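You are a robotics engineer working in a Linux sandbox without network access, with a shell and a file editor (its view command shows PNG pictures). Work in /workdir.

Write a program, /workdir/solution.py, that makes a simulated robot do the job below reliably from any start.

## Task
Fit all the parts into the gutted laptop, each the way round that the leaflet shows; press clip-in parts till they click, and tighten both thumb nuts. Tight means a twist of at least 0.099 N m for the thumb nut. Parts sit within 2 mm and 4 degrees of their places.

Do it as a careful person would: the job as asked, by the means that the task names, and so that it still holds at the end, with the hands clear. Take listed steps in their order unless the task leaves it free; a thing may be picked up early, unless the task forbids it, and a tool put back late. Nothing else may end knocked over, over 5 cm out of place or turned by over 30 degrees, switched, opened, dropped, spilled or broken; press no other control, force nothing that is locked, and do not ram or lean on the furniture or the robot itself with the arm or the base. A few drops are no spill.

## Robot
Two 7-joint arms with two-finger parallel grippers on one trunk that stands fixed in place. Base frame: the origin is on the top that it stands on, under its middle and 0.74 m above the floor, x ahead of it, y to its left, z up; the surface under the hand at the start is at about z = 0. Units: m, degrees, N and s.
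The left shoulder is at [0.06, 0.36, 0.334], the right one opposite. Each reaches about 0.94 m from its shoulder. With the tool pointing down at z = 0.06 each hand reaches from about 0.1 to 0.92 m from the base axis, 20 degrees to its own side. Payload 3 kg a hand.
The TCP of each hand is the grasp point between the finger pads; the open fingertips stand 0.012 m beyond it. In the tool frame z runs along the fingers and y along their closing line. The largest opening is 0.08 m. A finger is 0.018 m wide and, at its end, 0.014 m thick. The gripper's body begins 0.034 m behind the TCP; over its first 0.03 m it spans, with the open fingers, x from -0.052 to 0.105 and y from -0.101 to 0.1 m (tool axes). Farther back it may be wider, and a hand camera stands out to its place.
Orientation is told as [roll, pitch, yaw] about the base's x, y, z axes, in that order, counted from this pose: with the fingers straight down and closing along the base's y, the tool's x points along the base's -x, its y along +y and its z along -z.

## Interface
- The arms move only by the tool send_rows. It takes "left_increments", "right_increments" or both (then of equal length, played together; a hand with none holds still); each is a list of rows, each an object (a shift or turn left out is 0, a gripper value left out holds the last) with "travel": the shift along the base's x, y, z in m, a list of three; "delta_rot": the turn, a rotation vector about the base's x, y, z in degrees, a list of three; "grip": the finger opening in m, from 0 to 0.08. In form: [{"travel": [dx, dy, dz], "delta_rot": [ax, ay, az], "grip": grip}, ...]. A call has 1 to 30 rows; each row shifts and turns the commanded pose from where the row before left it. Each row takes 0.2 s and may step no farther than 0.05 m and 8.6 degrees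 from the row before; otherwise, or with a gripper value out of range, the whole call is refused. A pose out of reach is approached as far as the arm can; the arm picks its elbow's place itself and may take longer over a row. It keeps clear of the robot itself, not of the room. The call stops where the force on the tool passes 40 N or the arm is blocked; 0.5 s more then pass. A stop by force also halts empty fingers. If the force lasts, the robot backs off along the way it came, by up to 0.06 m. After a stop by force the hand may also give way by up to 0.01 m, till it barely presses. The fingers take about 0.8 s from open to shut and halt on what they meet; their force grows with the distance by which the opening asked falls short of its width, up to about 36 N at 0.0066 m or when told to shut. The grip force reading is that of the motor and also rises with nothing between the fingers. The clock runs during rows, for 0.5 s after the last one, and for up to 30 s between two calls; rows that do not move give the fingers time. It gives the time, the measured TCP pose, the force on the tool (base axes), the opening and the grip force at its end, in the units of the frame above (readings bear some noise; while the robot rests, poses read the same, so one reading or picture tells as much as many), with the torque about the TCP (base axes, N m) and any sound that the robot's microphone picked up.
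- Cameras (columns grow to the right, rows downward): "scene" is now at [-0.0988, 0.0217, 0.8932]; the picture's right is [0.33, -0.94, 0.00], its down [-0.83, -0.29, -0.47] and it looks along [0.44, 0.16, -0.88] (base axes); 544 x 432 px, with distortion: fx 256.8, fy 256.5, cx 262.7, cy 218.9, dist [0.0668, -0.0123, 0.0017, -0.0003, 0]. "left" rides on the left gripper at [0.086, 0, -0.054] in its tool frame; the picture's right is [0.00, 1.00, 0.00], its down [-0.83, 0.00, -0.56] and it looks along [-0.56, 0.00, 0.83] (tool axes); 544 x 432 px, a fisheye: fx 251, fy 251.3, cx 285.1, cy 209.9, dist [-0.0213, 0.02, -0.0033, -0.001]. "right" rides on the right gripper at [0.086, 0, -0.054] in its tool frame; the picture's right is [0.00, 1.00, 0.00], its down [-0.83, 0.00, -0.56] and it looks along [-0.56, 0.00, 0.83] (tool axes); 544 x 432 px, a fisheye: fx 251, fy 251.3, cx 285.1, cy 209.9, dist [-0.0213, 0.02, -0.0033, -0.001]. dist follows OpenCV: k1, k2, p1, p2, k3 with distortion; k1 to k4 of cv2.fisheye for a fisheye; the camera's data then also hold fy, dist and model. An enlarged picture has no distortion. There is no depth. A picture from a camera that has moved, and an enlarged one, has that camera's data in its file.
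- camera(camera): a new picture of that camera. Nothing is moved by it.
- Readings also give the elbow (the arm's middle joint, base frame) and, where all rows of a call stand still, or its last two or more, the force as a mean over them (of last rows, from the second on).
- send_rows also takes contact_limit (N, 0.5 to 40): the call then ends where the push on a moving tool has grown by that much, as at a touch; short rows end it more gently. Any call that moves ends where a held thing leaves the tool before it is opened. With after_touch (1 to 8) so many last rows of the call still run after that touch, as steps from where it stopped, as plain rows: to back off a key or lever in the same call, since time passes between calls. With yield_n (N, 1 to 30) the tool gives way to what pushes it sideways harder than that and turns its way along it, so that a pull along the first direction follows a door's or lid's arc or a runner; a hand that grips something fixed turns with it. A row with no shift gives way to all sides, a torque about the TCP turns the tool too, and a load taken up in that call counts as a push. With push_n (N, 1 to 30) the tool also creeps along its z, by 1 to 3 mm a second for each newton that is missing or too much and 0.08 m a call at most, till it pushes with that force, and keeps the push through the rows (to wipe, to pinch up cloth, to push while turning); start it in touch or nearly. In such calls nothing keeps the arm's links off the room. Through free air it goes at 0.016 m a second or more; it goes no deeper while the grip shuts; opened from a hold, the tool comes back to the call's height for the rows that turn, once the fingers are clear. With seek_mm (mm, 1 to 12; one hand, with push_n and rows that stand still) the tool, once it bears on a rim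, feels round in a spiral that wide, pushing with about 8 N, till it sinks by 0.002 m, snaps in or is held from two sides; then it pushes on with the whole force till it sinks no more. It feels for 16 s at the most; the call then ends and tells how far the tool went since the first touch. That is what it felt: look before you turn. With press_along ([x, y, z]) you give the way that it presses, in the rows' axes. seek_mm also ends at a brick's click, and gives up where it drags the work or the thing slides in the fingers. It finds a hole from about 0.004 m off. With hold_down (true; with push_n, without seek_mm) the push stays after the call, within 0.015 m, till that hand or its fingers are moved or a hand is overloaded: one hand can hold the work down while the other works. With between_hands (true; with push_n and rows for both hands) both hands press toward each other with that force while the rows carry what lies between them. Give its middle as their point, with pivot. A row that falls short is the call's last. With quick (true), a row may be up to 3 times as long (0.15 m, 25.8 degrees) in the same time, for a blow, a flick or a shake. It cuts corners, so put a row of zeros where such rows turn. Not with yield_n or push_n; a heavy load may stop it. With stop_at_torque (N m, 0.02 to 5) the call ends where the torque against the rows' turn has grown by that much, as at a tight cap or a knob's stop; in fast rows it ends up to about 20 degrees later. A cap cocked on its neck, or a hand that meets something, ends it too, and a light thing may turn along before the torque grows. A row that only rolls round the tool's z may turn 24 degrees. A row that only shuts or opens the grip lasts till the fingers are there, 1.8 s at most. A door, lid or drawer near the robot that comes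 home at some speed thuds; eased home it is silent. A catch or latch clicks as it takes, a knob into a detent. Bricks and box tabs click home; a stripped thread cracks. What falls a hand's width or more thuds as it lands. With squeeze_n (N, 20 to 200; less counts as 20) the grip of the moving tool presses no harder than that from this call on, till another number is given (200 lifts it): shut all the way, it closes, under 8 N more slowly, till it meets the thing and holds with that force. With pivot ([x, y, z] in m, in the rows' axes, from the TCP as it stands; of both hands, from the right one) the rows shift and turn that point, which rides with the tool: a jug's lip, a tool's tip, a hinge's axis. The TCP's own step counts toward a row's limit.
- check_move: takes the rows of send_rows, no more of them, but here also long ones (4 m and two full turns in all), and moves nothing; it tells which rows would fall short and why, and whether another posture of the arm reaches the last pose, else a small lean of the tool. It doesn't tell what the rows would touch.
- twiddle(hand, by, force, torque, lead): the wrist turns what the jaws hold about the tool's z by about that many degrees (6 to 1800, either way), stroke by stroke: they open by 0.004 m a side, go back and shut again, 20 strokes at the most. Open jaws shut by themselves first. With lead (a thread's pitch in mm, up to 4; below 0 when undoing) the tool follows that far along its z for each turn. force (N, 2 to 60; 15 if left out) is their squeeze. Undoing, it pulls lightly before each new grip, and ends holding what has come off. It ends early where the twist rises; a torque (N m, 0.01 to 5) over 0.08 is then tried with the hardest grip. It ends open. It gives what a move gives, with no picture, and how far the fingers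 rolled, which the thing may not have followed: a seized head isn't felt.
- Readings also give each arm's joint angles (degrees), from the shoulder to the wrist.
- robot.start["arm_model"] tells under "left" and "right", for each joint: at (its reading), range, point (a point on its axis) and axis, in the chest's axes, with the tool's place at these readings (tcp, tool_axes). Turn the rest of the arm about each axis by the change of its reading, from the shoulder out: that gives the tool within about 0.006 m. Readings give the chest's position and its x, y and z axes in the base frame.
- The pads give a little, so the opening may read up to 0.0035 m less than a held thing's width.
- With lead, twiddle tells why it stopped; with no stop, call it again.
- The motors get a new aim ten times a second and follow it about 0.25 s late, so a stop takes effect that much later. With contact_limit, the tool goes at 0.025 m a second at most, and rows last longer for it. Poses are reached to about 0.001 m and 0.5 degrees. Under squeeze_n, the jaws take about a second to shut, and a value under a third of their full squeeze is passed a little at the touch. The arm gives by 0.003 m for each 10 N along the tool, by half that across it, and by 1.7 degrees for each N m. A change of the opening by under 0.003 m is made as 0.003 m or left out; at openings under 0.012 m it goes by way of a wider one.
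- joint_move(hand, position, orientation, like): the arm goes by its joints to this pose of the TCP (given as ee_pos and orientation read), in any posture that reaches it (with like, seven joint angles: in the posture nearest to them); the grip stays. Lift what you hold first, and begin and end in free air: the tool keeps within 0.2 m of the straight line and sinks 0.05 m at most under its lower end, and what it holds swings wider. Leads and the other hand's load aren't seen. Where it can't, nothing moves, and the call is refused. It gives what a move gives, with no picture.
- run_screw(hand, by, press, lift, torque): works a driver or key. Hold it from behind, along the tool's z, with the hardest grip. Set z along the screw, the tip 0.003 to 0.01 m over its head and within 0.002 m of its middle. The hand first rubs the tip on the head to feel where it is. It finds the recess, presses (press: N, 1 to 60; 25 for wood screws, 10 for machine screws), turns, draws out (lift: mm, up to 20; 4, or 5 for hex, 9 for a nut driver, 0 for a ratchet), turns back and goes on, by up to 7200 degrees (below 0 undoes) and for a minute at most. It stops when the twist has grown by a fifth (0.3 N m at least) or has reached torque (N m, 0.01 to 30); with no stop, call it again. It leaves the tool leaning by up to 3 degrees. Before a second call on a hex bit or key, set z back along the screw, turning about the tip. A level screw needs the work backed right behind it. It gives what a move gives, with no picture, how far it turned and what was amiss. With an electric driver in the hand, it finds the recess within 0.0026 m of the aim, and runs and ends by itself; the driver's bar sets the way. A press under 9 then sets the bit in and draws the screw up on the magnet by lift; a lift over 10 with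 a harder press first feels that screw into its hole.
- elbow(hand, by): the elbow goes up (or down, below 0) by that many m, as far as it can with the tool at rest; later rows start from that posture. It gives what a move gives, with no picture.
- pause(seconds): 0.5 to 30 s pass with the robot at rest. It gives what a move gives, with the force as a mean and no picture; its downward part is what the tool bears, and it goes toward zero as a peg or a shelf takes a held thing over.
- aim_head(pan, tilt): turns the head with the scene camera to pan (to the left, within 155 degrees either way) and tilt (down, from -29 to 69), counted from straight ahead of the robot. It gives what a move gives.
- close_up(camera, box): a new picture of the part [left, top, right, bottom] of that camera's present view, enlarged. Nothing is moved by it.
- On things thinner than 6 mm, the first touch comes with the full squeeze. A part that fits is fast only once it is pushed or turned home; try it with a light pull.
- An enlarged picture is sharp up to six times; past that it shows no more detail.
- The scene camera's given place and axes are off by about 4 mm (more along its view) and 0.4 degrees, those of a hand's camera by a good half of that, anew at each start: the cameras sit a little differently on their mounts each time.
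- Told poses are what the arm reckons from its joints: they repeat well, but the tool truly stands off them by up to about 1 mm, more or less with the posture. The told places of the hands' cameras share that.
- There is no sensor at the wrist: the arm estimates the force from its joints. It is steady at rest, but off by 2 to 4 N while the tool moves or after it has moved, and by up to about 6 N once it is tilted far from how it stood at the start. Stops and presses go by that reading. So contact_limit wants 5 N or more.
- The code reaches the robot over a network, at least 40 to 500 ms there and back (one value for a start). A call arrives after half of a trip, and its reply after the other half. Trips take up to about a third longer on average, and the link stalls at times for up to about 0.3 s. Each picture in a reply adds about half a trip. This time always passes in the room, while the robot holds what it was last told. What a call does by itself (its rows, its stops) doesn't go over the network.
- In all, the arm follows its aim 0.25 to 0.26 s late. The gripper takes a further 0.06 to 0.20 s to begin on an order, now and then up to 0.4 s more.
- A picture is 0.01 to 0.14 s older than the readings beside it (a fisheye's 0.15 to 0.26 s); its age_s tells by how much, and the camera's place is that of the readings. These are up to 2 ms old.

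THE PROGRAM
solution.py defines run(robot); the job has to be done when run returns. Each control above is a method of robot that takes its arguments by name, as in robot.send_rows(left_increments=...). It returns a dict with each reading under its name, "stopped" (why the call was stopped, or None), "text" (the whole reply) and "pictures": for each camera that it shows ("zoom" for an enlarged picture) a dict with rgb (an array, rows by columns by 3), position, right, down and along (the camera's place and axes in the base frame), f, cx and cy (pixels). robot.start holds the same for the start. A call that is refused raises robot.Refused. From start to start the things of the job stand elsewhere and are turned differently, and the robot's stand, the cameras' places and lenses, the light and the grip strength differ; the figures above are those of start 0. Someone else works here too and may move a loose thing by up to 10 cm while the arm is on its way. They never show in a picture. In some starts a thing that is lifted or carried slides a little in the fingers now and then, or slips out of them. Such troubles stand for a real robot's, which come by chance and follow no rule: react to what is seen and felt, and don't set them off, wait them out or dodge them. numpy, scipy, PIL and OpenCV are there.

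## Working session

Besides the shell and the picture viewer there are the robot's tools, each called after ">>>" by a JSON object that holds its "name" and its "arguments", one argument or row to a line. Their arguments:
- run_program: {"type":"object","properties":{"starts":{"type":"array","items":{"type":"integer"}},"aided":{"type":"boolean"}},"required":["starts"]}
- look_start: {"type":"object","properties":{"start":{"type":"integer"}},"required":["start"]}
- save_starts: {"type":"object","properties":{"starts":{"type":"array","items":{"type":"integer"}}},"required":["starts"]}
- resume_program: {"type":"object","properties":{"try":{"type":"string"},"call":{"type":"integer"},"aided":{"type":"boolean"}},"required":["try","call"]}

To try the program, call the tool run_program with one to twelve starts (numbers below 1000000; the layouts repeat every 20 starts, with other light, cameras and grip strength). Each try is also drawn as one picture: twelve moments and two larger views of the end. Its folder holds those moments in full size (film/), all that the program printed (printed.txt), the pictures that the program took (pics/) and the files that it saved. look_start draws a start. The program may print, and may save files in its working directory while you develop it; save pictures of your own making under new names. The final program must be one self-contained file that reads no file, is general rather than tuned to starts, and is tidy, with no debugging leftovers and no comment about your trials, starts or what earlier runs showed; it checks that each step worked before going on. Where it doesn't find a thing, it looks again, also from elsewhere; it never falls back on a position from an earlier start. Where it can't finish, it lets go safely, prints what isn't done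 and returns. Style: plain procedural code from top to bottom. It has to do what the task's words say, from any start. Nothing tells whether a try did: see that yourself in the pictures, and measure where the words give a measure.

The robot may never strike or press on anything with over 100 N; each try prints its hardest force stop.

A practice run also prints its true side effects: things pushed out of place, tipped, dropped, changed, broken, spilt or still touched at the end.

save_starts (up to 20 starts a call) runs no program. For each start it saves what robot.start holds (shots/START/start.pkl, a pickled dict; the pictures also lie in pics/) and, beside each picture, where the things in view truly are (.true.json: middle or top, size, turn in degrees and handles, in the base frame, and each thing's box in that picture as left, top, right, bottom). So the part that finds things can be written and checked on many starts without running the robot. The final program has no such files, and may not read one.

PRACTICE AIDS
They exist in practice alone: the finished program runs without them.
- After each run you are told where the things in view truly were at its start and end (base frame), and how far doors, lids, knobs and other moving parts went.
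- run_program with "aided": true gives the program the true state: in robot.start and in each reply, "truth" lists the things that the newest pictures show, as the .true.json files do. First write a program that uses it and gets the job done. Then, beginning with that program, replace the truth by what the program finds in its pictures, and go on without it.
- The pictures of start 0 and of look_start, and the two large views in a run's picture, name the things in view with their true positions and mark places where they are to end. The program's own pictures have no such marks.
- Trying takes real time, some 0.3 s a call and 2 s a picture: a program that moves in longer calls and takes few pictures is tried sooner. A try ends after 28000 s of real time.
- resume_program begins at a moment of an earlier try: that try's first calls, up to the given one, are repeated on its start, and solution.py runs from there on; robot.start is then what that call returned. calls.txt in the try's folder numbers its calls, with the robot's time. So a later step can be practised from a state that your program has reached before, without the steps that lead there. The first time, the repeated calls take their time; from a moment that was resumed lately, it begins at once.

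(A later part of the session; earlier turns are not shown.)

View /workdir/pics/a.png

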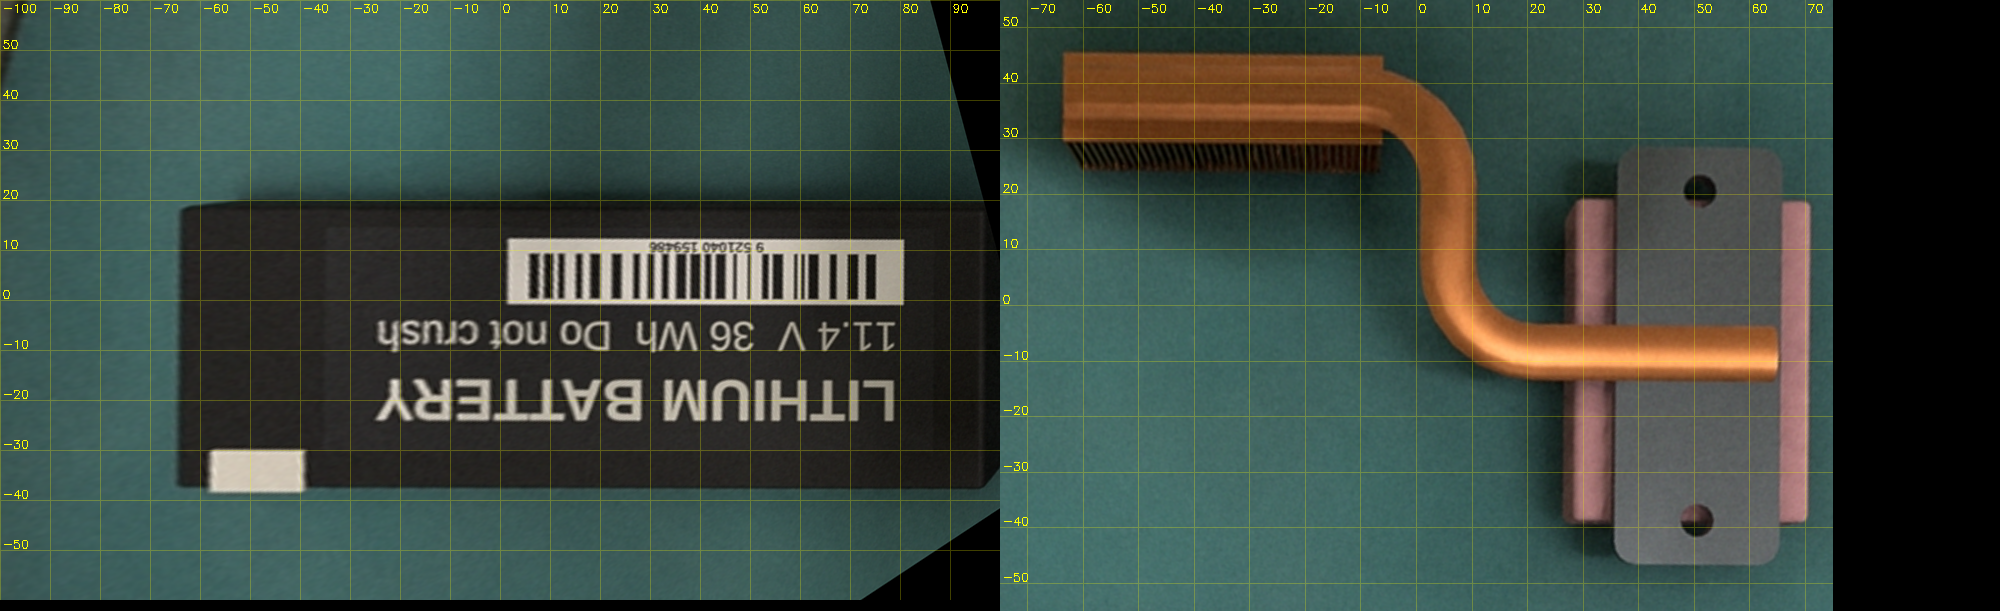

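View /workdir/pics/b.png

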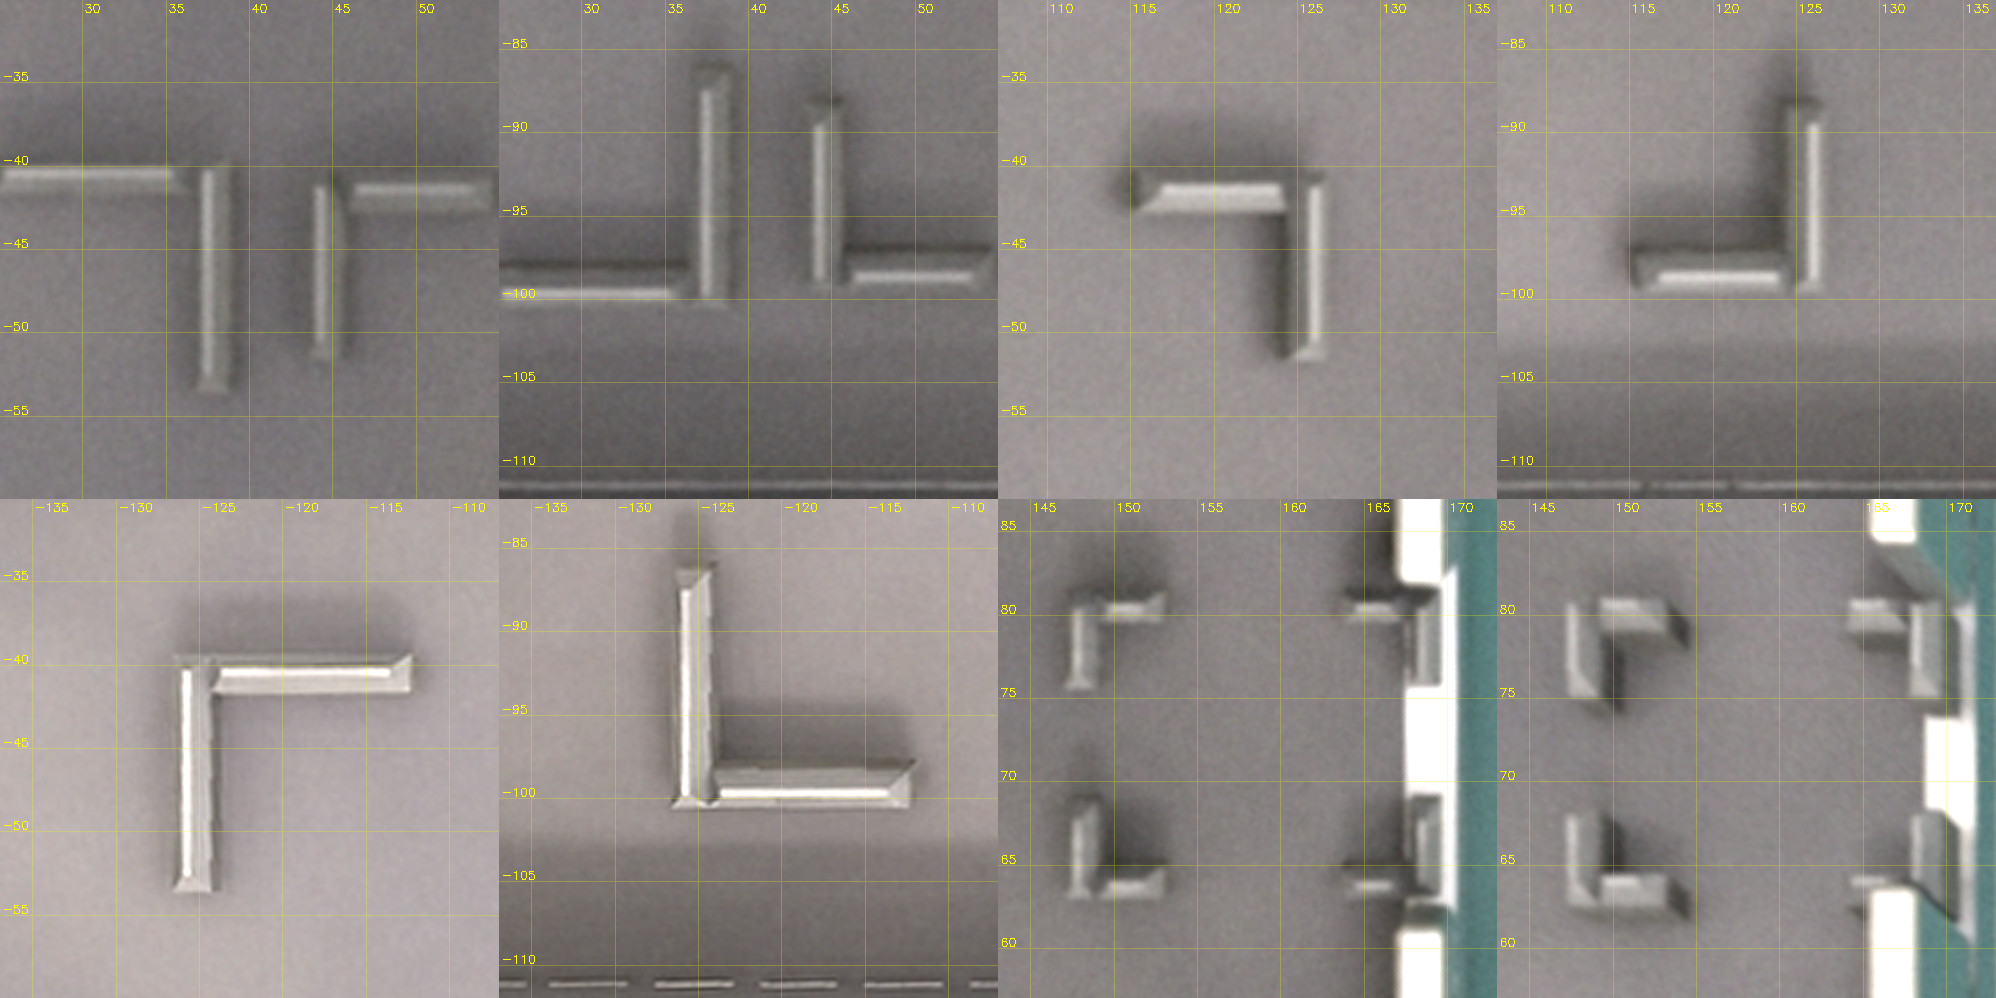

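```bash
cd /workdir; ls; ls dev runs; cat dev/lib.py; cat dev/core.py
```

```text
dev
mont.py
pics
runs
shots
solution.py
start0
dev:
__pycache__
bundle.py
cal_lap.py
cal_pts.py
core.py
he12.pkl
lap.pkl
lib.py
meas.py

runs:
002_start0
003_start0
004_start0
005_start0
006_start0
007_start0
008_start0
009_start12
010_start12
011_start0
import numpy as np, cv2, pickle, json
from scipy.spatial.transform import Rotation as Rot
R0=np.diag([-1.,1,-1])
def rot(rpy): return Rot.from_euler('xyz',rpy,degrees=True).as_matrix()@R0
def down(yaw,pitch=0): return Rot.from_euler('yz',[pitch,yaw],degrees=True).as_matrix()@R0
CAM=np.array([0.086,0,-0.054])
class Bot:
    def __init__(s,robot):
        s.r=robot; s.st=dict(robot.start); s.n=0; s.log=[]
        s.cmd={h:[s.pos(h),s.ori(h)] for h in ('left','right')}
    def upd(s,r):
        s.st.update(r); return r
    def pos(s,h): return np.array(s.st[h+'_ee_pos'])
    def ori(s,h): return rot(s.st[h+'_orientation'])
    def rows(s,h,p=None,R=None,grip=None,step=0.045,ang=8,n=None,turn=None):
        p=s.cmd[h][0] if p is None else np.array(p,float)
        d=p-s.cmd[h][0]
        w=np.zeros(3) if R is None else Rot.from_matrix(R@s.cmd[h][1].T).as_rotvec(degrees=True)
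        if turn is not None: w=np.array(turn,float)
        n=n or int(max(1,np.ceil(np.linalg.norm(d)/step),np.ceil(np.linalg.norm(w)/ang)))
        row={'travel':(d/n).tolist(),'delta_rot':(w/n).tolist()}
        if grip is not None: row['grip']=grip
        return [row]*n
    def send(s,h,rows,**kw):
        for i in range(0,len(rows),30):
            r=s.upd(s.r.send_rows(**{h+'_increments':rows[i:i+30]},**kw))
            for row in rows[i:i+30]:
                s.cmd[h]=[s.cmd[h][0]+row.get('travel',[0,0,0]),Rot.from_rotvec(row.get('delta_rot',[0,0,0]),degrees=True).as_matrix()@s.cmd[h][1]]
            if r['stopped'] or 'short' in r['text'] or 'push_n' in kw: s.cmd[h]=[s.pos(h),s.ori(h)]
            if r['stopped']: print('STOPPED',r['stopped']); break
        return r
    def go(s,h,p=None,R=None,grip=None,step=0.045,ang=8,n=None,turn=None,**kw):
        r=s.send(h,s.rows(h,p,R,grip,step,ang,n,turn),**kw)
        if p is not None and np.linalg.norm(s.pos(h)-p)>0.002 and not r['stopped']: print('SHORT',h,np.round(p,4),s.pos(h),r['text'][-300:])
        return r
    def show(s,h,tag=''):
        t=s.st
        print(tag,h,'t',t['time_s'],'p',t[h+'_ee_pos'],'o',t[h+'_orientation'],'F',t[h+'_contact_force'],'T',t[h+'_wrist_torque'],'gap',t[h+'_finger_gap'],'gf',t[h+'_gripper_force'],'stop',t['stopped'],{k:v for k,v in t.items() if 'sound' in k or 'heard' in k})
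    def keep(s,pic,tag,truth=None,cam=None):
        d=dict(pic); d['tag']=tag; d['truth']=truth; d['cam']=cam
        d['state']={k:v for k,v in s.st.items() if k.startswith(('left_','right_','time'))}
        pickle.dump(d,open(f'p_{s.n:03d}_{tag}.pkl','wb')); s.n+=1
        return d
    def cam(s,c,tag='c'):
        r=s.r.camera(camera=c); return s.keep(r['pictures'][c],tag,r.get('truth'),c)
    def zoom(s,c,box,tag='z'):
        box=np.clip(box,0,[544,432,544,432])
        if box[2]-box[0]<20 or box[3]-box[1]<20: return None
        r=s.r.close_up(camera=c,box=[int(round(b)) for b in box]); return s.keep(r['pictures']['zoom'],tag,r.get('truth'),c)
    def campose(s,h):
        R=s.ori(h); c=dict(s.r.start['pictures'][h]) if h in s.r.start.get('pictures',{}) else dict(f=251,fy=251.3,cx=285.1,cy=209.9,dist=[-0.0213,0.02,-0.0033,-0.001],model='fisheye')
        c.update(position=s.pos(h)+R@CAM,right=R@[0,1,0],down=R@[-0.8276,0,-0.5613],along=R@[-0.5613,0,0.8276]); return c
    def zoom_at(s,h,p,half,tag='z'):
        c=s.campose(h); uv=project(c,np.array([p]))[0]; w=half/np.linalg.norm(np.array(p)-c['position'])*c['f']
        return s.zoom(h,[uv[0]-w,uv[1]-w,uv[0]+w,uv[1]+w],tag)
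    def view(s,h,p,dist,yaw=0,tilt=0):
        "camera centre ray through p, tilt from vertical (toward yaw direction)"
        R=down(yaw,34.15-tilt); along=R@[-0.5613,0,0.8276]
        return s.go(h,np.array(p)-along*dist-R@CAM,R)
def axes(c): return np.array([c['right'],c['down'],c['along']],float)
def project(c,P):
    q=(np.asarray(P,float)-c['position'])@axes(c).T
    x,y=q[...,0]/q[...,2],q[...,1]/q[...,2]
    m=c.get('model')
    if m=='fisheye':
        r=np.hypot(q[...,0],q[...,1])+1e-12; th=np.arctan2(r,q[...,2]); k=c['dist']
        td=th*(1+k[0]*th**2+k[1]*th**4+k[2]*th**6+k[3]*th**8); x,y=q[...,0]*td/r,q[...,1]*td/r
    elif m=='radial':
        k1,k2,p1,p2,k3=c['dist']; r2=x*x+y*y; g=1+k1*r2+k2*r2**2+k3*r2**3
        x,y=x*g+2*p1*x*y+p2*(r2+2*x*x),y*g+p1*(r2+2*y*y)+2*p2*x*y
    return np.stack([c['f']*x+c['cx'],c.get('fy',c['f'])*y+c['cy']],-1)
def ortho(c,centre,yaw,size,res,z):
    "picture of plane z; x of the frame to the right, y up"
    w,h=int(size[0]/res),int(size[1]/res)
    u,v=np.meshgrid((np.arange(w)-(w-1)/2)*res,-(np.arange(h)-(h-1)/2)*res)
    a=np.radians(yaw)
    P=np.stack([centre[0]+u*np.cos(a)-v*np.sin(a),centre[1]+u*np.sin(a)+v*np.cos(a),np.full(u.shape,z)],-1)
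    uv=project(c,P).astype(np.float32)
    return cv2.remap(np.ascontiguousarray(c['rgb']),uv[...,0],uv[...,1],cv2.INTER_CUBIC)
import cv2
import numpy as np
from scipy.spatial.transform import Rotation

MM = 0.001

def frame(position=(0, 0, 0), axes=None):
    pose = np.eye(4)
    pose[:3, 3] = position
    if axes is not None:
        pose[:3, :3] = axes
    return pose

def turn(x=0.0, y=0.0, z=0.0):
    return Rotation.from_euler("xyz", [x, y, z], degrees=True).as_matrix()

def flat(x, y, z, yaw=0.0):
    return frame((x, y, z), turn(z=yaw))

def nudge(step):
    return frame(step[:3], Rotation.from_rotvec(step[3:]).as_matrix())

def difference(pose):
    return np.r_[pose[:3, 3], Rotation.from_matrix(pose[:3, :3]).as_rotvec()]

def carry(pose, points):
    return np.asarray(points) @ pose[:3, :3].T + pose[:3, 3]

inv = np.linalg.inv

def yaw_of(pose):
    return np.degrees(np.arctan2(pose[1, 0], pose[0, 0]))

def shape(points, low, high, colour, sharp=True):
    return {"rim": np.array(points, float) * MM, "low": low * MM, "high": high * MM, "colour": colour, "sharp": sharp}

def block(x, y, wide, deep, low, high, colour, corner=0.0, sharp=True):
    points = []
    for k, (sx, sy) in enumerate(((1, 1), (-1, 1), (-1, -1), (1, -1))):
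        for a in np.radians(90 * k + (np.linspace(0, 90, 4) if corner else np.array([45]))):
            points.append((x + sx * (wide / 2 - corner) + corner * np.cos(a), y + sy * (deep / 2 - corner) + corner * np.sin(a)))
    return shape(points, low, high, colour, sharp)

def disc(x, y, wide, low, high, colour, deep=None, sharp=True):
    a = np.linspace(0, 2 * np.pi, 20, endpoint=False)
    return shape(np.c_[x + wide / 2 * np.cos(a), y + (deep or wide) / 2 * np.sin(a)], low, high, colour, sharp)

def project(view, points):
    q = carry(inv(view["pose"]), points)
    return view["f"] * q[..., :2] / np.maximum(q[..., 2:], 0.01) + view["centre"]

def paint(model, to_pixels, size, ground):
    """Colour and height of the model in each pixel, drawn slice by slice from the bottom up."""
    colour = np.full((size[1], size[0], 3), ground, np.uint8)
    height = np.full((size[1], size[0]), -1.0, np.float32)
    slices = []
    for k, s in enumerate(model):
        levels = np.linspace(s["low"], s["high"], int(np.ceil((s["high"] - s["low"]) / (0.3 * MM))) + 1)
        rims = to_pixels(np.dstack([np.repeat(s["rim"][None], len(levels), 0), np.repeat(levels[:, None], len(s["rim"]), 1)]))
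        rims = np.clip(rims * 16, -2 ** 20, 2 ** 20).astype(np.int32)
        slices += [(z, k, rim, s["colour"] if z == levels[-1] else [0.55 * c for c in s["colour"]]) for z, rim in zip(levels, rims)]
    for z, _, rim, tone in sorted(slices, key=lambda s: s[:2]):
        cv2.fillPoly(colour, [rim], tone, cv2.LINE_8, 4)
        cv2.fillPoly(height, [rim], float(z), cv2.LINE_8, 4)
    return colour, height

def edge_points(model, spacing, ref=None):
    """Points on the upper and lower rims, the way each rim runs there, and whether it is a lower rim."""
    out = []
    for k, s in enumerate(model):
        if not s["sharp"]:
            continue
        r = (ref or model)[k]
        side = np.roll(s["rim"], -1, 0) - s["rim"]
        length = np.linalg.norm(np.roll(r["rim"], -1, 0) - r["rim"], axis=1)
        ends = np.cumsum(length)
        count = max(12, int(ends[-1] / spacing))
        along = (np.arange(count) + 0.5) * ends[-1] / count
        i = np.searchsorted(ends, along)
        xy = s["rim"][i] + side[i] * (1 - (ends[i] - along) / length[i])[:, None]
        way = side[i] / np.linalg.norm(side[i], axis=1)[:, None]
        for lower, z in enumerate([s["high"]] + [s["low"]] * int(r["high"] - r["low"] > 0.7 * MM)):
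            out.append(np.c_[xy, np.full(count, z), way, np.zeros(count), np.full(count, lower), np.full(count, k)])
    return np.vstack(out)

def sample(image, uv, how=cv2.INTER_LINEAR):
    uv = np.asarray(uv, np.float32).reshape(len(uv), -1, 2)
    return cv2.remap(image, uv[..., 0], uv[..., 1], how, borderMode=cv2.BORDER_REPLICATE)

def visible_edges(model, edges, pose, view):
    rows, cols = view["rgb"].shape[:2]
    colour, height = paint(model, lambda p: project(view, carry(pose, p)), (cols, rows), (70, 120, 118))
    points, way, lower = edges[:, :3], edges[:, 3:6], edges[:, 6] > 0
    uv = project(view, carry(pose, points))
    run = project(view, carry(pose, points + 0.1 * MM * way)) - uv
    normal = run[:, ::-1] * (1, -1) / (np.linalg.norm(run, axis=1)[:, None] + 1e-9)
    eye = carry(inv(pose), view["pose"][:3, 3]) - points
    facing = way[:, 1] * eye[:, 0] - way[:, 0] * eye[:, 1] > 0.05 * eye[:, 2]
    sides = uv[:, None] + normal[:, None] * np.array([-2.0, 2.0])[:, None]
    seen = (uv > 4).all(1) & (uv < (cols - 5, rows - 5)).all(1) & (facing | ~lower)
    seen &= carry(inv(view["pose"]) @ pose, points)[:, 2] > 0.03
    seen &= sample(height, sides, cv2.INTER_NEAREST).min(1) < points[:, 2] + 0.25 * MM
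    seen &= sample(view["hidden"], uv, cv2.INTER_NEAREST)[:, 0] == 0
    tones = sample(colour, sides, cv2.INTER_NEAREST).astype(float)
    step = tones[:, 1] - tones[:, 0]
    seen &= np.abs(step).sum(1) > 8
    scale = view["f"] / np.linalg.norm(eye, axis=1)
    return np.flatnonzero(seen), uv[seen], normal[seen], step[seen], scale[seen]

def find_edges(view, uv, normal, step, reach):
    """How far along its normal each edge lies in the picture, and how clear it is."""
    reach = np.maximum(reach, 2.0)
    span = int(np.ceil(reach.max())) + 2
    offsets = np.arange(-span, span + 1.0)
    line = uv[:, None] + normal[:, None] * offsets[:, None]
    beside = normal[:, None, ::-1] * (1, -1)
    profile = sum(sample(view["smooth"], line + k * beside) for k in (-2, 0, 2)) / 3
    slope = np.gradient(profile, axis=1)
    size = np.linalg.norm(slope, axis=2)
    agree = np.einsum("nsc,nc->ns", slope, step / np.linalg.norm(step, axis=1)[:, None]) / (size + 1e-6)
    peak = (size >= np.roll(size, 1, 1)) & (size > np.roll(size, -1, 1)) & (np.abs(offsets) <= reach[:, None])
    score = peak * size / (size + 6) * (1.5 + agree) * np.exp(-0.7 * (offsets / reach[:, None]) ** 2)
    n, best = np.arange(len(uv)), np.clip(score.argmax(1), 1, 2 * span - 1)
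    a, b, c = size[n, best - 1], size[n, best], size[n, best + 1]
    shift = offsets[best] + np.clip(0.5 * (a - c) / np.minimum(a - 2 * b + c, -1e-6), -0.5, 0.5)
    return shift, (score[n, best] > 0) * b ** 2 / (b ** 2 + 16) * np.where(agree[n, best] > 0, 1, 0.3)
```

```bash
cd /workdir; cat dev/bundle.py; cat dev/cal_lap.py; cat dev/meas.py; cat solution.py
```

```text
import sys; sys.path.insert(0,'/workdir/dev')
from core import *
from meas import load, mont, rot
import copy
CAM0=frame((0.086,0,-0.054),np.array([[0,1,0],[-0.8276,0,-0.5613],[-0.5613,0,0.8276]]).T)
def mkview(p,he=np.eye(4)):
    A=Rotation.from_matrix(np.array([p['right'],p['down'],p['along']]).T).as_matrix()
    told=frame(p['position'],A)
    v=dict(told=told,pose=told@he,f=p['f'],centre=np.array([p['cx'],p['cy']]),rgb=p['rgb'],cam=p['cam'],tag=p['tag'])
    v['smooth']=cv2.GaussianBlur(p['rgb'].astype(np.float32),(0,0),0.8)
    v['hidden']=np.zeros(p['rgb'].shape[:2],np.uint8)
    h=p['cam']; 
    if h!='scene':
        g=p['state'][h+'_finger_gap']/2; v['gap']=2*g; v['state']=p['state']
        cv=dict(v,pose=CAM0@he)
        for s in (1,-1):
            pts=[(x,s*(g+y),z) for x in (-0.014,0.014) for y,z in ((-0.003,0.015),(0.02,0.015),(-0.003,-0.05),(0.04,-0.05))]
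            cv2.fillConvexPoly(v['hidden'],cv2.convexHull(np.clip(project(cv,np.array(pts)),-9999,9999).astype(np.int32)),1)
    return v
def overlay(model,pose,v,spacing=0.7e-3,scale=1):
    e=edge_points(model,spacing); i,uv,n,st,sc=visible_edges(model,e,pose,v)
    im=cv2.resize(np.ascontiguousarray(v['rgb'][...,::-1]),None,fx=scale,fy=scale,interpolation=cv2.INTER_CUBIC)
    for p in uv: cv2.circle(im,tuple((((p+0.5)*scale-0.5)*16).astype(int)),8,(255,0,255),-1,cv2.LINE_AA,4)
    return im
def bundle(objs,views,he,par,reaches=(3,2,1.2,0.8,0.5,0.35,0.3,0.3),spacing=1e-3,he_sig=(3e-3,0.01),stop_sig=(3e-4,1.5e-3),verbose=True,fixpar=2,psig=1.0):
    """objs: list of dict(fn, pose, sig, tags); he: dict cam->4x4; par: dict of free sizes"""
    stops={}
    for v in views: v['stop']=stops.setdefault((v['cam'],)+tuple(np.round(v['told'][:3,3]/0.003)),len(stops))
    cams=sorted(he); names=list(par); no,ns=len(objs),len(stops)
    x=np.zeros(6*no+6*len(cams)+6*ns+len(names)); P0=np.array([par[k] for k in names],float)
    oc,os_,op=6*no,6*no+6*len(cams),6*no+6*len(cams)+6*ns
    sig=np.concatenate([o['sig'] for o in objs]+[[he_sig[0]]*3+[he_sig[1]]*3]*len(cams)+[[stop_sig[0]]*3+[stop_sig[1]]*3]*ns+[[psig]*len(names)])
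    def state(x):
        pr=dict(zip(names,P0+x[op:]))
        poses=[o['pose']@nudge(x[6*k:6*k+6]) for k,o in enumerate(objs)]
        hes={c:he[c]@nudge(x[oc+6*k:oc+6*k+6]) for k,c in enumerate(cams)}
        st=[nudge(x[os_+6*k:os_+6*k+6]) for k in range(ns)]
        C=frame((0,0,0.12))
        return pr,poses,hes,[v['told']@C@st[v['stop']]@inv(C)@hes[v['cam']] for v in views]
    for it,reach in enumerate(reaches):
        pr,poses,hes,vp=state(x); refs=[o['fn'](pr) for o in objs]; obs=[]
        for j,v in enumerate(views):
            v['pose']=vp[j]
            for k,o in enumerate(objs):
                if not any(t in v['tag'] for t in o['tags']): continue
                e=edge_points(refs[k],o.get('spacing',spacing)); i,uv,n,st,sc=visible_edges(refs[k],e,poses[k],v)
                if len(i)<5: continue
                sh,w=find_edges(v,uv,n,st,reach*1e-3*sc)
                obs.append((j,k,i,uv+n*sh[:,None],n,w,sc))
        cache={}
        def res(x):
            pr,poses,hes,vp=state(x); key=x[op:].tobytes()
            if key not in cache: cache[key]=[edge_points(o['fn'](pr),o.get('spacing',spacing),refs[k])[:,:3] for k,o in enumerate(objs)]
            E=cache[key]
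            return np.concatenate([((project(dict(views[j],pose=vp[j]),carry(poses[k],E[k][i]))-t)*n).sum(1)/sc*1e3 for j,k,i,t,n,w,sc in obs])
        r0=res(x); W=np.concatenate([o[5] for o in obs]); free=np.arange(len(x) if it>=fixpar else op)
        J=np.stack([(res(x+np.eye(len(x))[a]*(1e-6 if a<op else 1e-3))-r0)/(1e-6 if a<op else 1e-3) for a in free],1)
        d=np.zeros(len(free))
        for _ in range(8):
            r=r0+J@d; w=W/(1+(r/(0.25*reach))**2)**2/0.3**2
            H=J.T@(J*w[:,None])+np.diag(sig[free]**-2.)
            d=-np.linalg.solve(H,J.T@(w*r0)+x[free]/sig[free]**2)
        x[free]+=d; r=r0+J@d
        if verbose: print('reach',reach,'n',len(r),'med |r| mm',round(np.median(np.abs(r[W>0.3])),3),'inl',round(np.mean((np.abs(r)<0.15)&(W>0.3)),2))
    pr,poses,hes,vp=state(x)
    for v,p in zip(views,vp): v['pose']=p
    for o,p in zip(objs,poses): o['pose']=p
    he.update(hes); par.update(pr)
    if verbose:
        for o in objs: d=difference(o['pose']); print(o['tags'],np.round(d[:3]*1e3,2),np.round(Rotation.from_matrix(o['pose'][:3,:3]).as_euler('xyz',degrees=True),2))
        for c in cams: d=difference(he[c]); print('he',c,np.round(d[:3]*1e3,2),np.round(np.degrees(d[3:]),2))
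        S=x[os_:op].reshape(-1,6); print('stop rms',np.round(S[:,:3].std(0)*1e3,2),np.round(np.degrees(S[:,3:].std(0)),3))
        print({k:round(float(v),2) for k,v in par.items()})
    return x[os_:op].reshape(-1,6)
from bundle import *
GREY=(95,95,100);BRASS=(200,150,40);WHITE=(215,215,210);DARK=(40,40,42);STEEL=(170,170,170)
par=dict(fl=8,sx0=-66,sx1=130,sy0=-14,sy1=82,sd=8,sz=12.5,mx=32,my=34,pz=20,px0=-140,px1=-112,py=-5,pd=7.4,psz=10,ppz=17,fx0=-145,fy0=32,fx1=-100,fy1=77,fz=15,kx=148,ky0=-51,ky1=-89,kz=15,td=2,bx=162,by=106,by2=106,bz=16,bd=3.2,hx=57,hy=106,hw=37.6,hd=9.6,hz=16,wz=17,wt=2.5,wx=168.7,wy=113.7)
def lap(p):
    g=type('P',(),p); m=[block(0,0,335.2,225.2,0,g.fl,GREY,sharp=False)]
    for x,y in ((g.sx0,g.sy0),(g.sx0,g.sy1),(g.sx1,g.sy0),(g.sx1,g.sy1),(g.mx,g.my)): m.append(disc(x,y,g.sd,g.sz,g.sz,BRASS))
    for x in (g.px0,g.px1): m.append(disc(x,g.py,g.pd,g.psz,g.psz,BRASS))
    for x,y,z in [(g.sx0,g.sy1,g.pz),(g.sx1,g.sy0,g.pz),(g.px0,g.py,g.ppz),(g.px1,g.py,g.ppz),(g.fx0,g.fy0,g.fz),(g.fx1,g.fy1,g.fz)]+[(s*g.kx,y,g.kz) for s in (1,-1) for y in (g.ky0,g.ky1)]:
        m+=[disc(x,y,3.6,8,z-2,GREY,sharp=False),disc(x,y,g.td,z,z,WHITE)]
    for x,y in [(s*g.bx,t*g.by) for s in (1,-1) for t in (1,-1)]+[(0,g.by2),(0,-g.by2)]:
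        m+=[disc(x,y,6,3,g.bz-0.1,DARK,sharp=False),disc(x,y,g.bd,g.bz,g.bz,BRASS)]
    for s in (1,-1): m+=[block(s*g.hx,g.hy,40,12,3,g.hz-1.2,STEEL,sharp=False),block(s*g.hx,g.hy,g.hw,g.hd,g.hz,g.hz,WHITE)]
    for x,y,w,d in ((0,-g.wy,328,g.wt),(-g.wx,-65,g.wt,88),(-g.wx,60,g.wt,98),(g.wx,-24,g.wt,170),(g.wx,97,g.wt,24),(0,g.wy,55,g.wt),(-125,g.wy,78,g.wt),(125,g.wy,78,g.wt)):
        m+=[block(x,y,w,d,0,g.wz-0.1,GREY,sharp=False),block(x,y,w,d,g.wz,g.wz,WHITE)]
    return m
if __name__=='__main__':
    V=[mkview(p) for p in load('010','_lap')]
    import pickle; he=pickle.load(open('he12.pkl','rb'))
    o=dict(fn=lap,pose=flat(0.346,0.073,0,-92)@flat(0,-0.001,0),sig=[1e-3,1e-3,1e-5,1e-5,1e-5,0.01],tags=['lap'])
    S=bundle([o],V,he,par,reaches=(2,2,1.8,1.5,1.5,1.2,0.8,0.5,0.35,0.3),fixpar=1,psig=3)
    print(np.round(S*[1e3,1e3,1e3,57.3,57.3,57.3],2))
    mont([overlay(lap(par),o['pose'],v) for v in V[::3]][:12],'/workdir/pics/a.png',4,500)
    import pickle; pickle.dump((par,he,o['pose'],[v['pose'] for v in V]),open('lap.pkl','wb'))
import sys,glob; sys.path.insert(0,'/workdir/dev'); sys.path.insert(0,'/workdir')
from lib import *
from mont import mont
def load(run,tag=''):
    return [pickle.load(open(f,'rb')) for f in sorted(glob.glob(f'/workdir/runs/{run}*/p_*{tag}.pkl'))]
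def grid(im,size,res,step=10,off=(0,0)):
    im=np.ascontiguousarray(im[...,::-1]); h,w=im.shape[:2]; ov=im.copy()
    for x in range(-200,201,step):
        u=int(round((x-off[0])/1000/res+(w-1)/2))
        if 0<=u<w: cv2.line(ov,(u,0),(u,h),(0,255,255),1); cv2.putText(im,str(x),(u+2,12),0,0.4,(0,255,255),1); cv2.putText(ov,str(x),(u+2,12),0,0.4,(0,255,255),1)
        v=int(round(-(x-off[1])/1000/res+(h-1)/2))
        if 0<=v<h: cv2.line(ov,(0,v),(w,v),(0,255,255),1); cv2.putText(im,str(x),(2,v-2),0,0.4,(0,255,255),1); cv2.putText(ov,str(x),(2,v-2),0,0.4,(0,255,255),1)
    return cv2.addWeighted(im,0.75,ov,0.25,0)
def og(c,centre,yaw,size,res,z,step=10):
    return grid(ortho(c,centre,yaw,size,res,z),size,res,step)
import sys; sys.path.insert(0,'/workdir/dev')
from lib import *
def run(robot):
    b=Bot(robot)
    b.go('left',[0.35,0.55,0.36]); b.go('right',[0.4,-0.3,0.33])
    def views(h,p,half,tag,yaws,D=0.17,extra=()):
        p=np.array(p)
        for yaw,tilt in yaws:
            b.view(h,p,D,yaw,tilt); b.send(h,[{}]); d=b.zoom_at(h,p,half,tag)
            for q,hf,t in extra: b.zoom_at(h,q,hf,t)
        print(tag,[t for t in d['truth'] if np.hypot(*(np.array(t['centre'])-p)[:2])<0.05])
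        b.go(h,b.pos(h)+[0,0,0.05],down(0))
    V=[(0,12),(-70,40),(0,48),(70,40),(110,35)]
    W=[(0,12),(70,40),(0,48),(-70,40),(-110,35)]
    views('right',[0.645,0.036,0.005],0.055,'disk',[(20,20),(-20,45),(30,50),(70,45)],D=0.2)
    views('right',[0.60,0.145,0.005],0.085,'battery',[(20,25),(-20,50),(30,50),(60,50)],D=0.22)
    views('right',[0.505,0.058,0.005],0.03,'hinge',V[:4],extra=[([0.451,0.104,0.006],0.022,'jack'),([0.459,-0.012,0.005],0.035,'speaker')])
    views('right',[0.431,-0.2,0.005],0.04,'port',V,extra=[([0.427,-0.115,0.005],0.035,'speaker')])
    views('right',[0.30,-0.07,0.015],0.05,'tray',V,D=0.18,extra=[([0.327,-0.057,0.016],0.047,'ssd'),([0.27,-0.03,0.016],0.03,'cpu'),([0.267,-0.09,0.016],0.025,'wifi'),([0.319,-0.129,0.016],0.02,'cell'),([0.329,0.041,0.016],0.042,'ram'),([0.267,0.044,0.016],0.042,'ram')])
    views('right',[0.185,-0.056,0.005],0.02,'nut',[(70,12),(110,40),(70,50),(30,40)])
    b.go('right',[0.4,-0.3,0.3])
    views('left',[0.376,0.605,0.01],0.085,'sink',[(0,15),(90,45),(0,48),(-60,40)],D=0.2,extra=[([0.39,0.56,0.01],0.045,'sink'),([0.395,0.65,0.01],0.045,'sink')])
    views('left',[0.371,0.789,0.005],0.045,'fan',[(0,12),(110,40),(50,48),(-20,40)])
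    views('left',[0.189,0.72,0.015],0.12,'board',[(26,15),(0,42),(70,45),(130,40),(170,35)],D=0.2,extra=[([0.189-0.438*s*0.07,0.72+0.899*s*0.07,0.015],0.06,'board') for s in (-1,0,1)])
```

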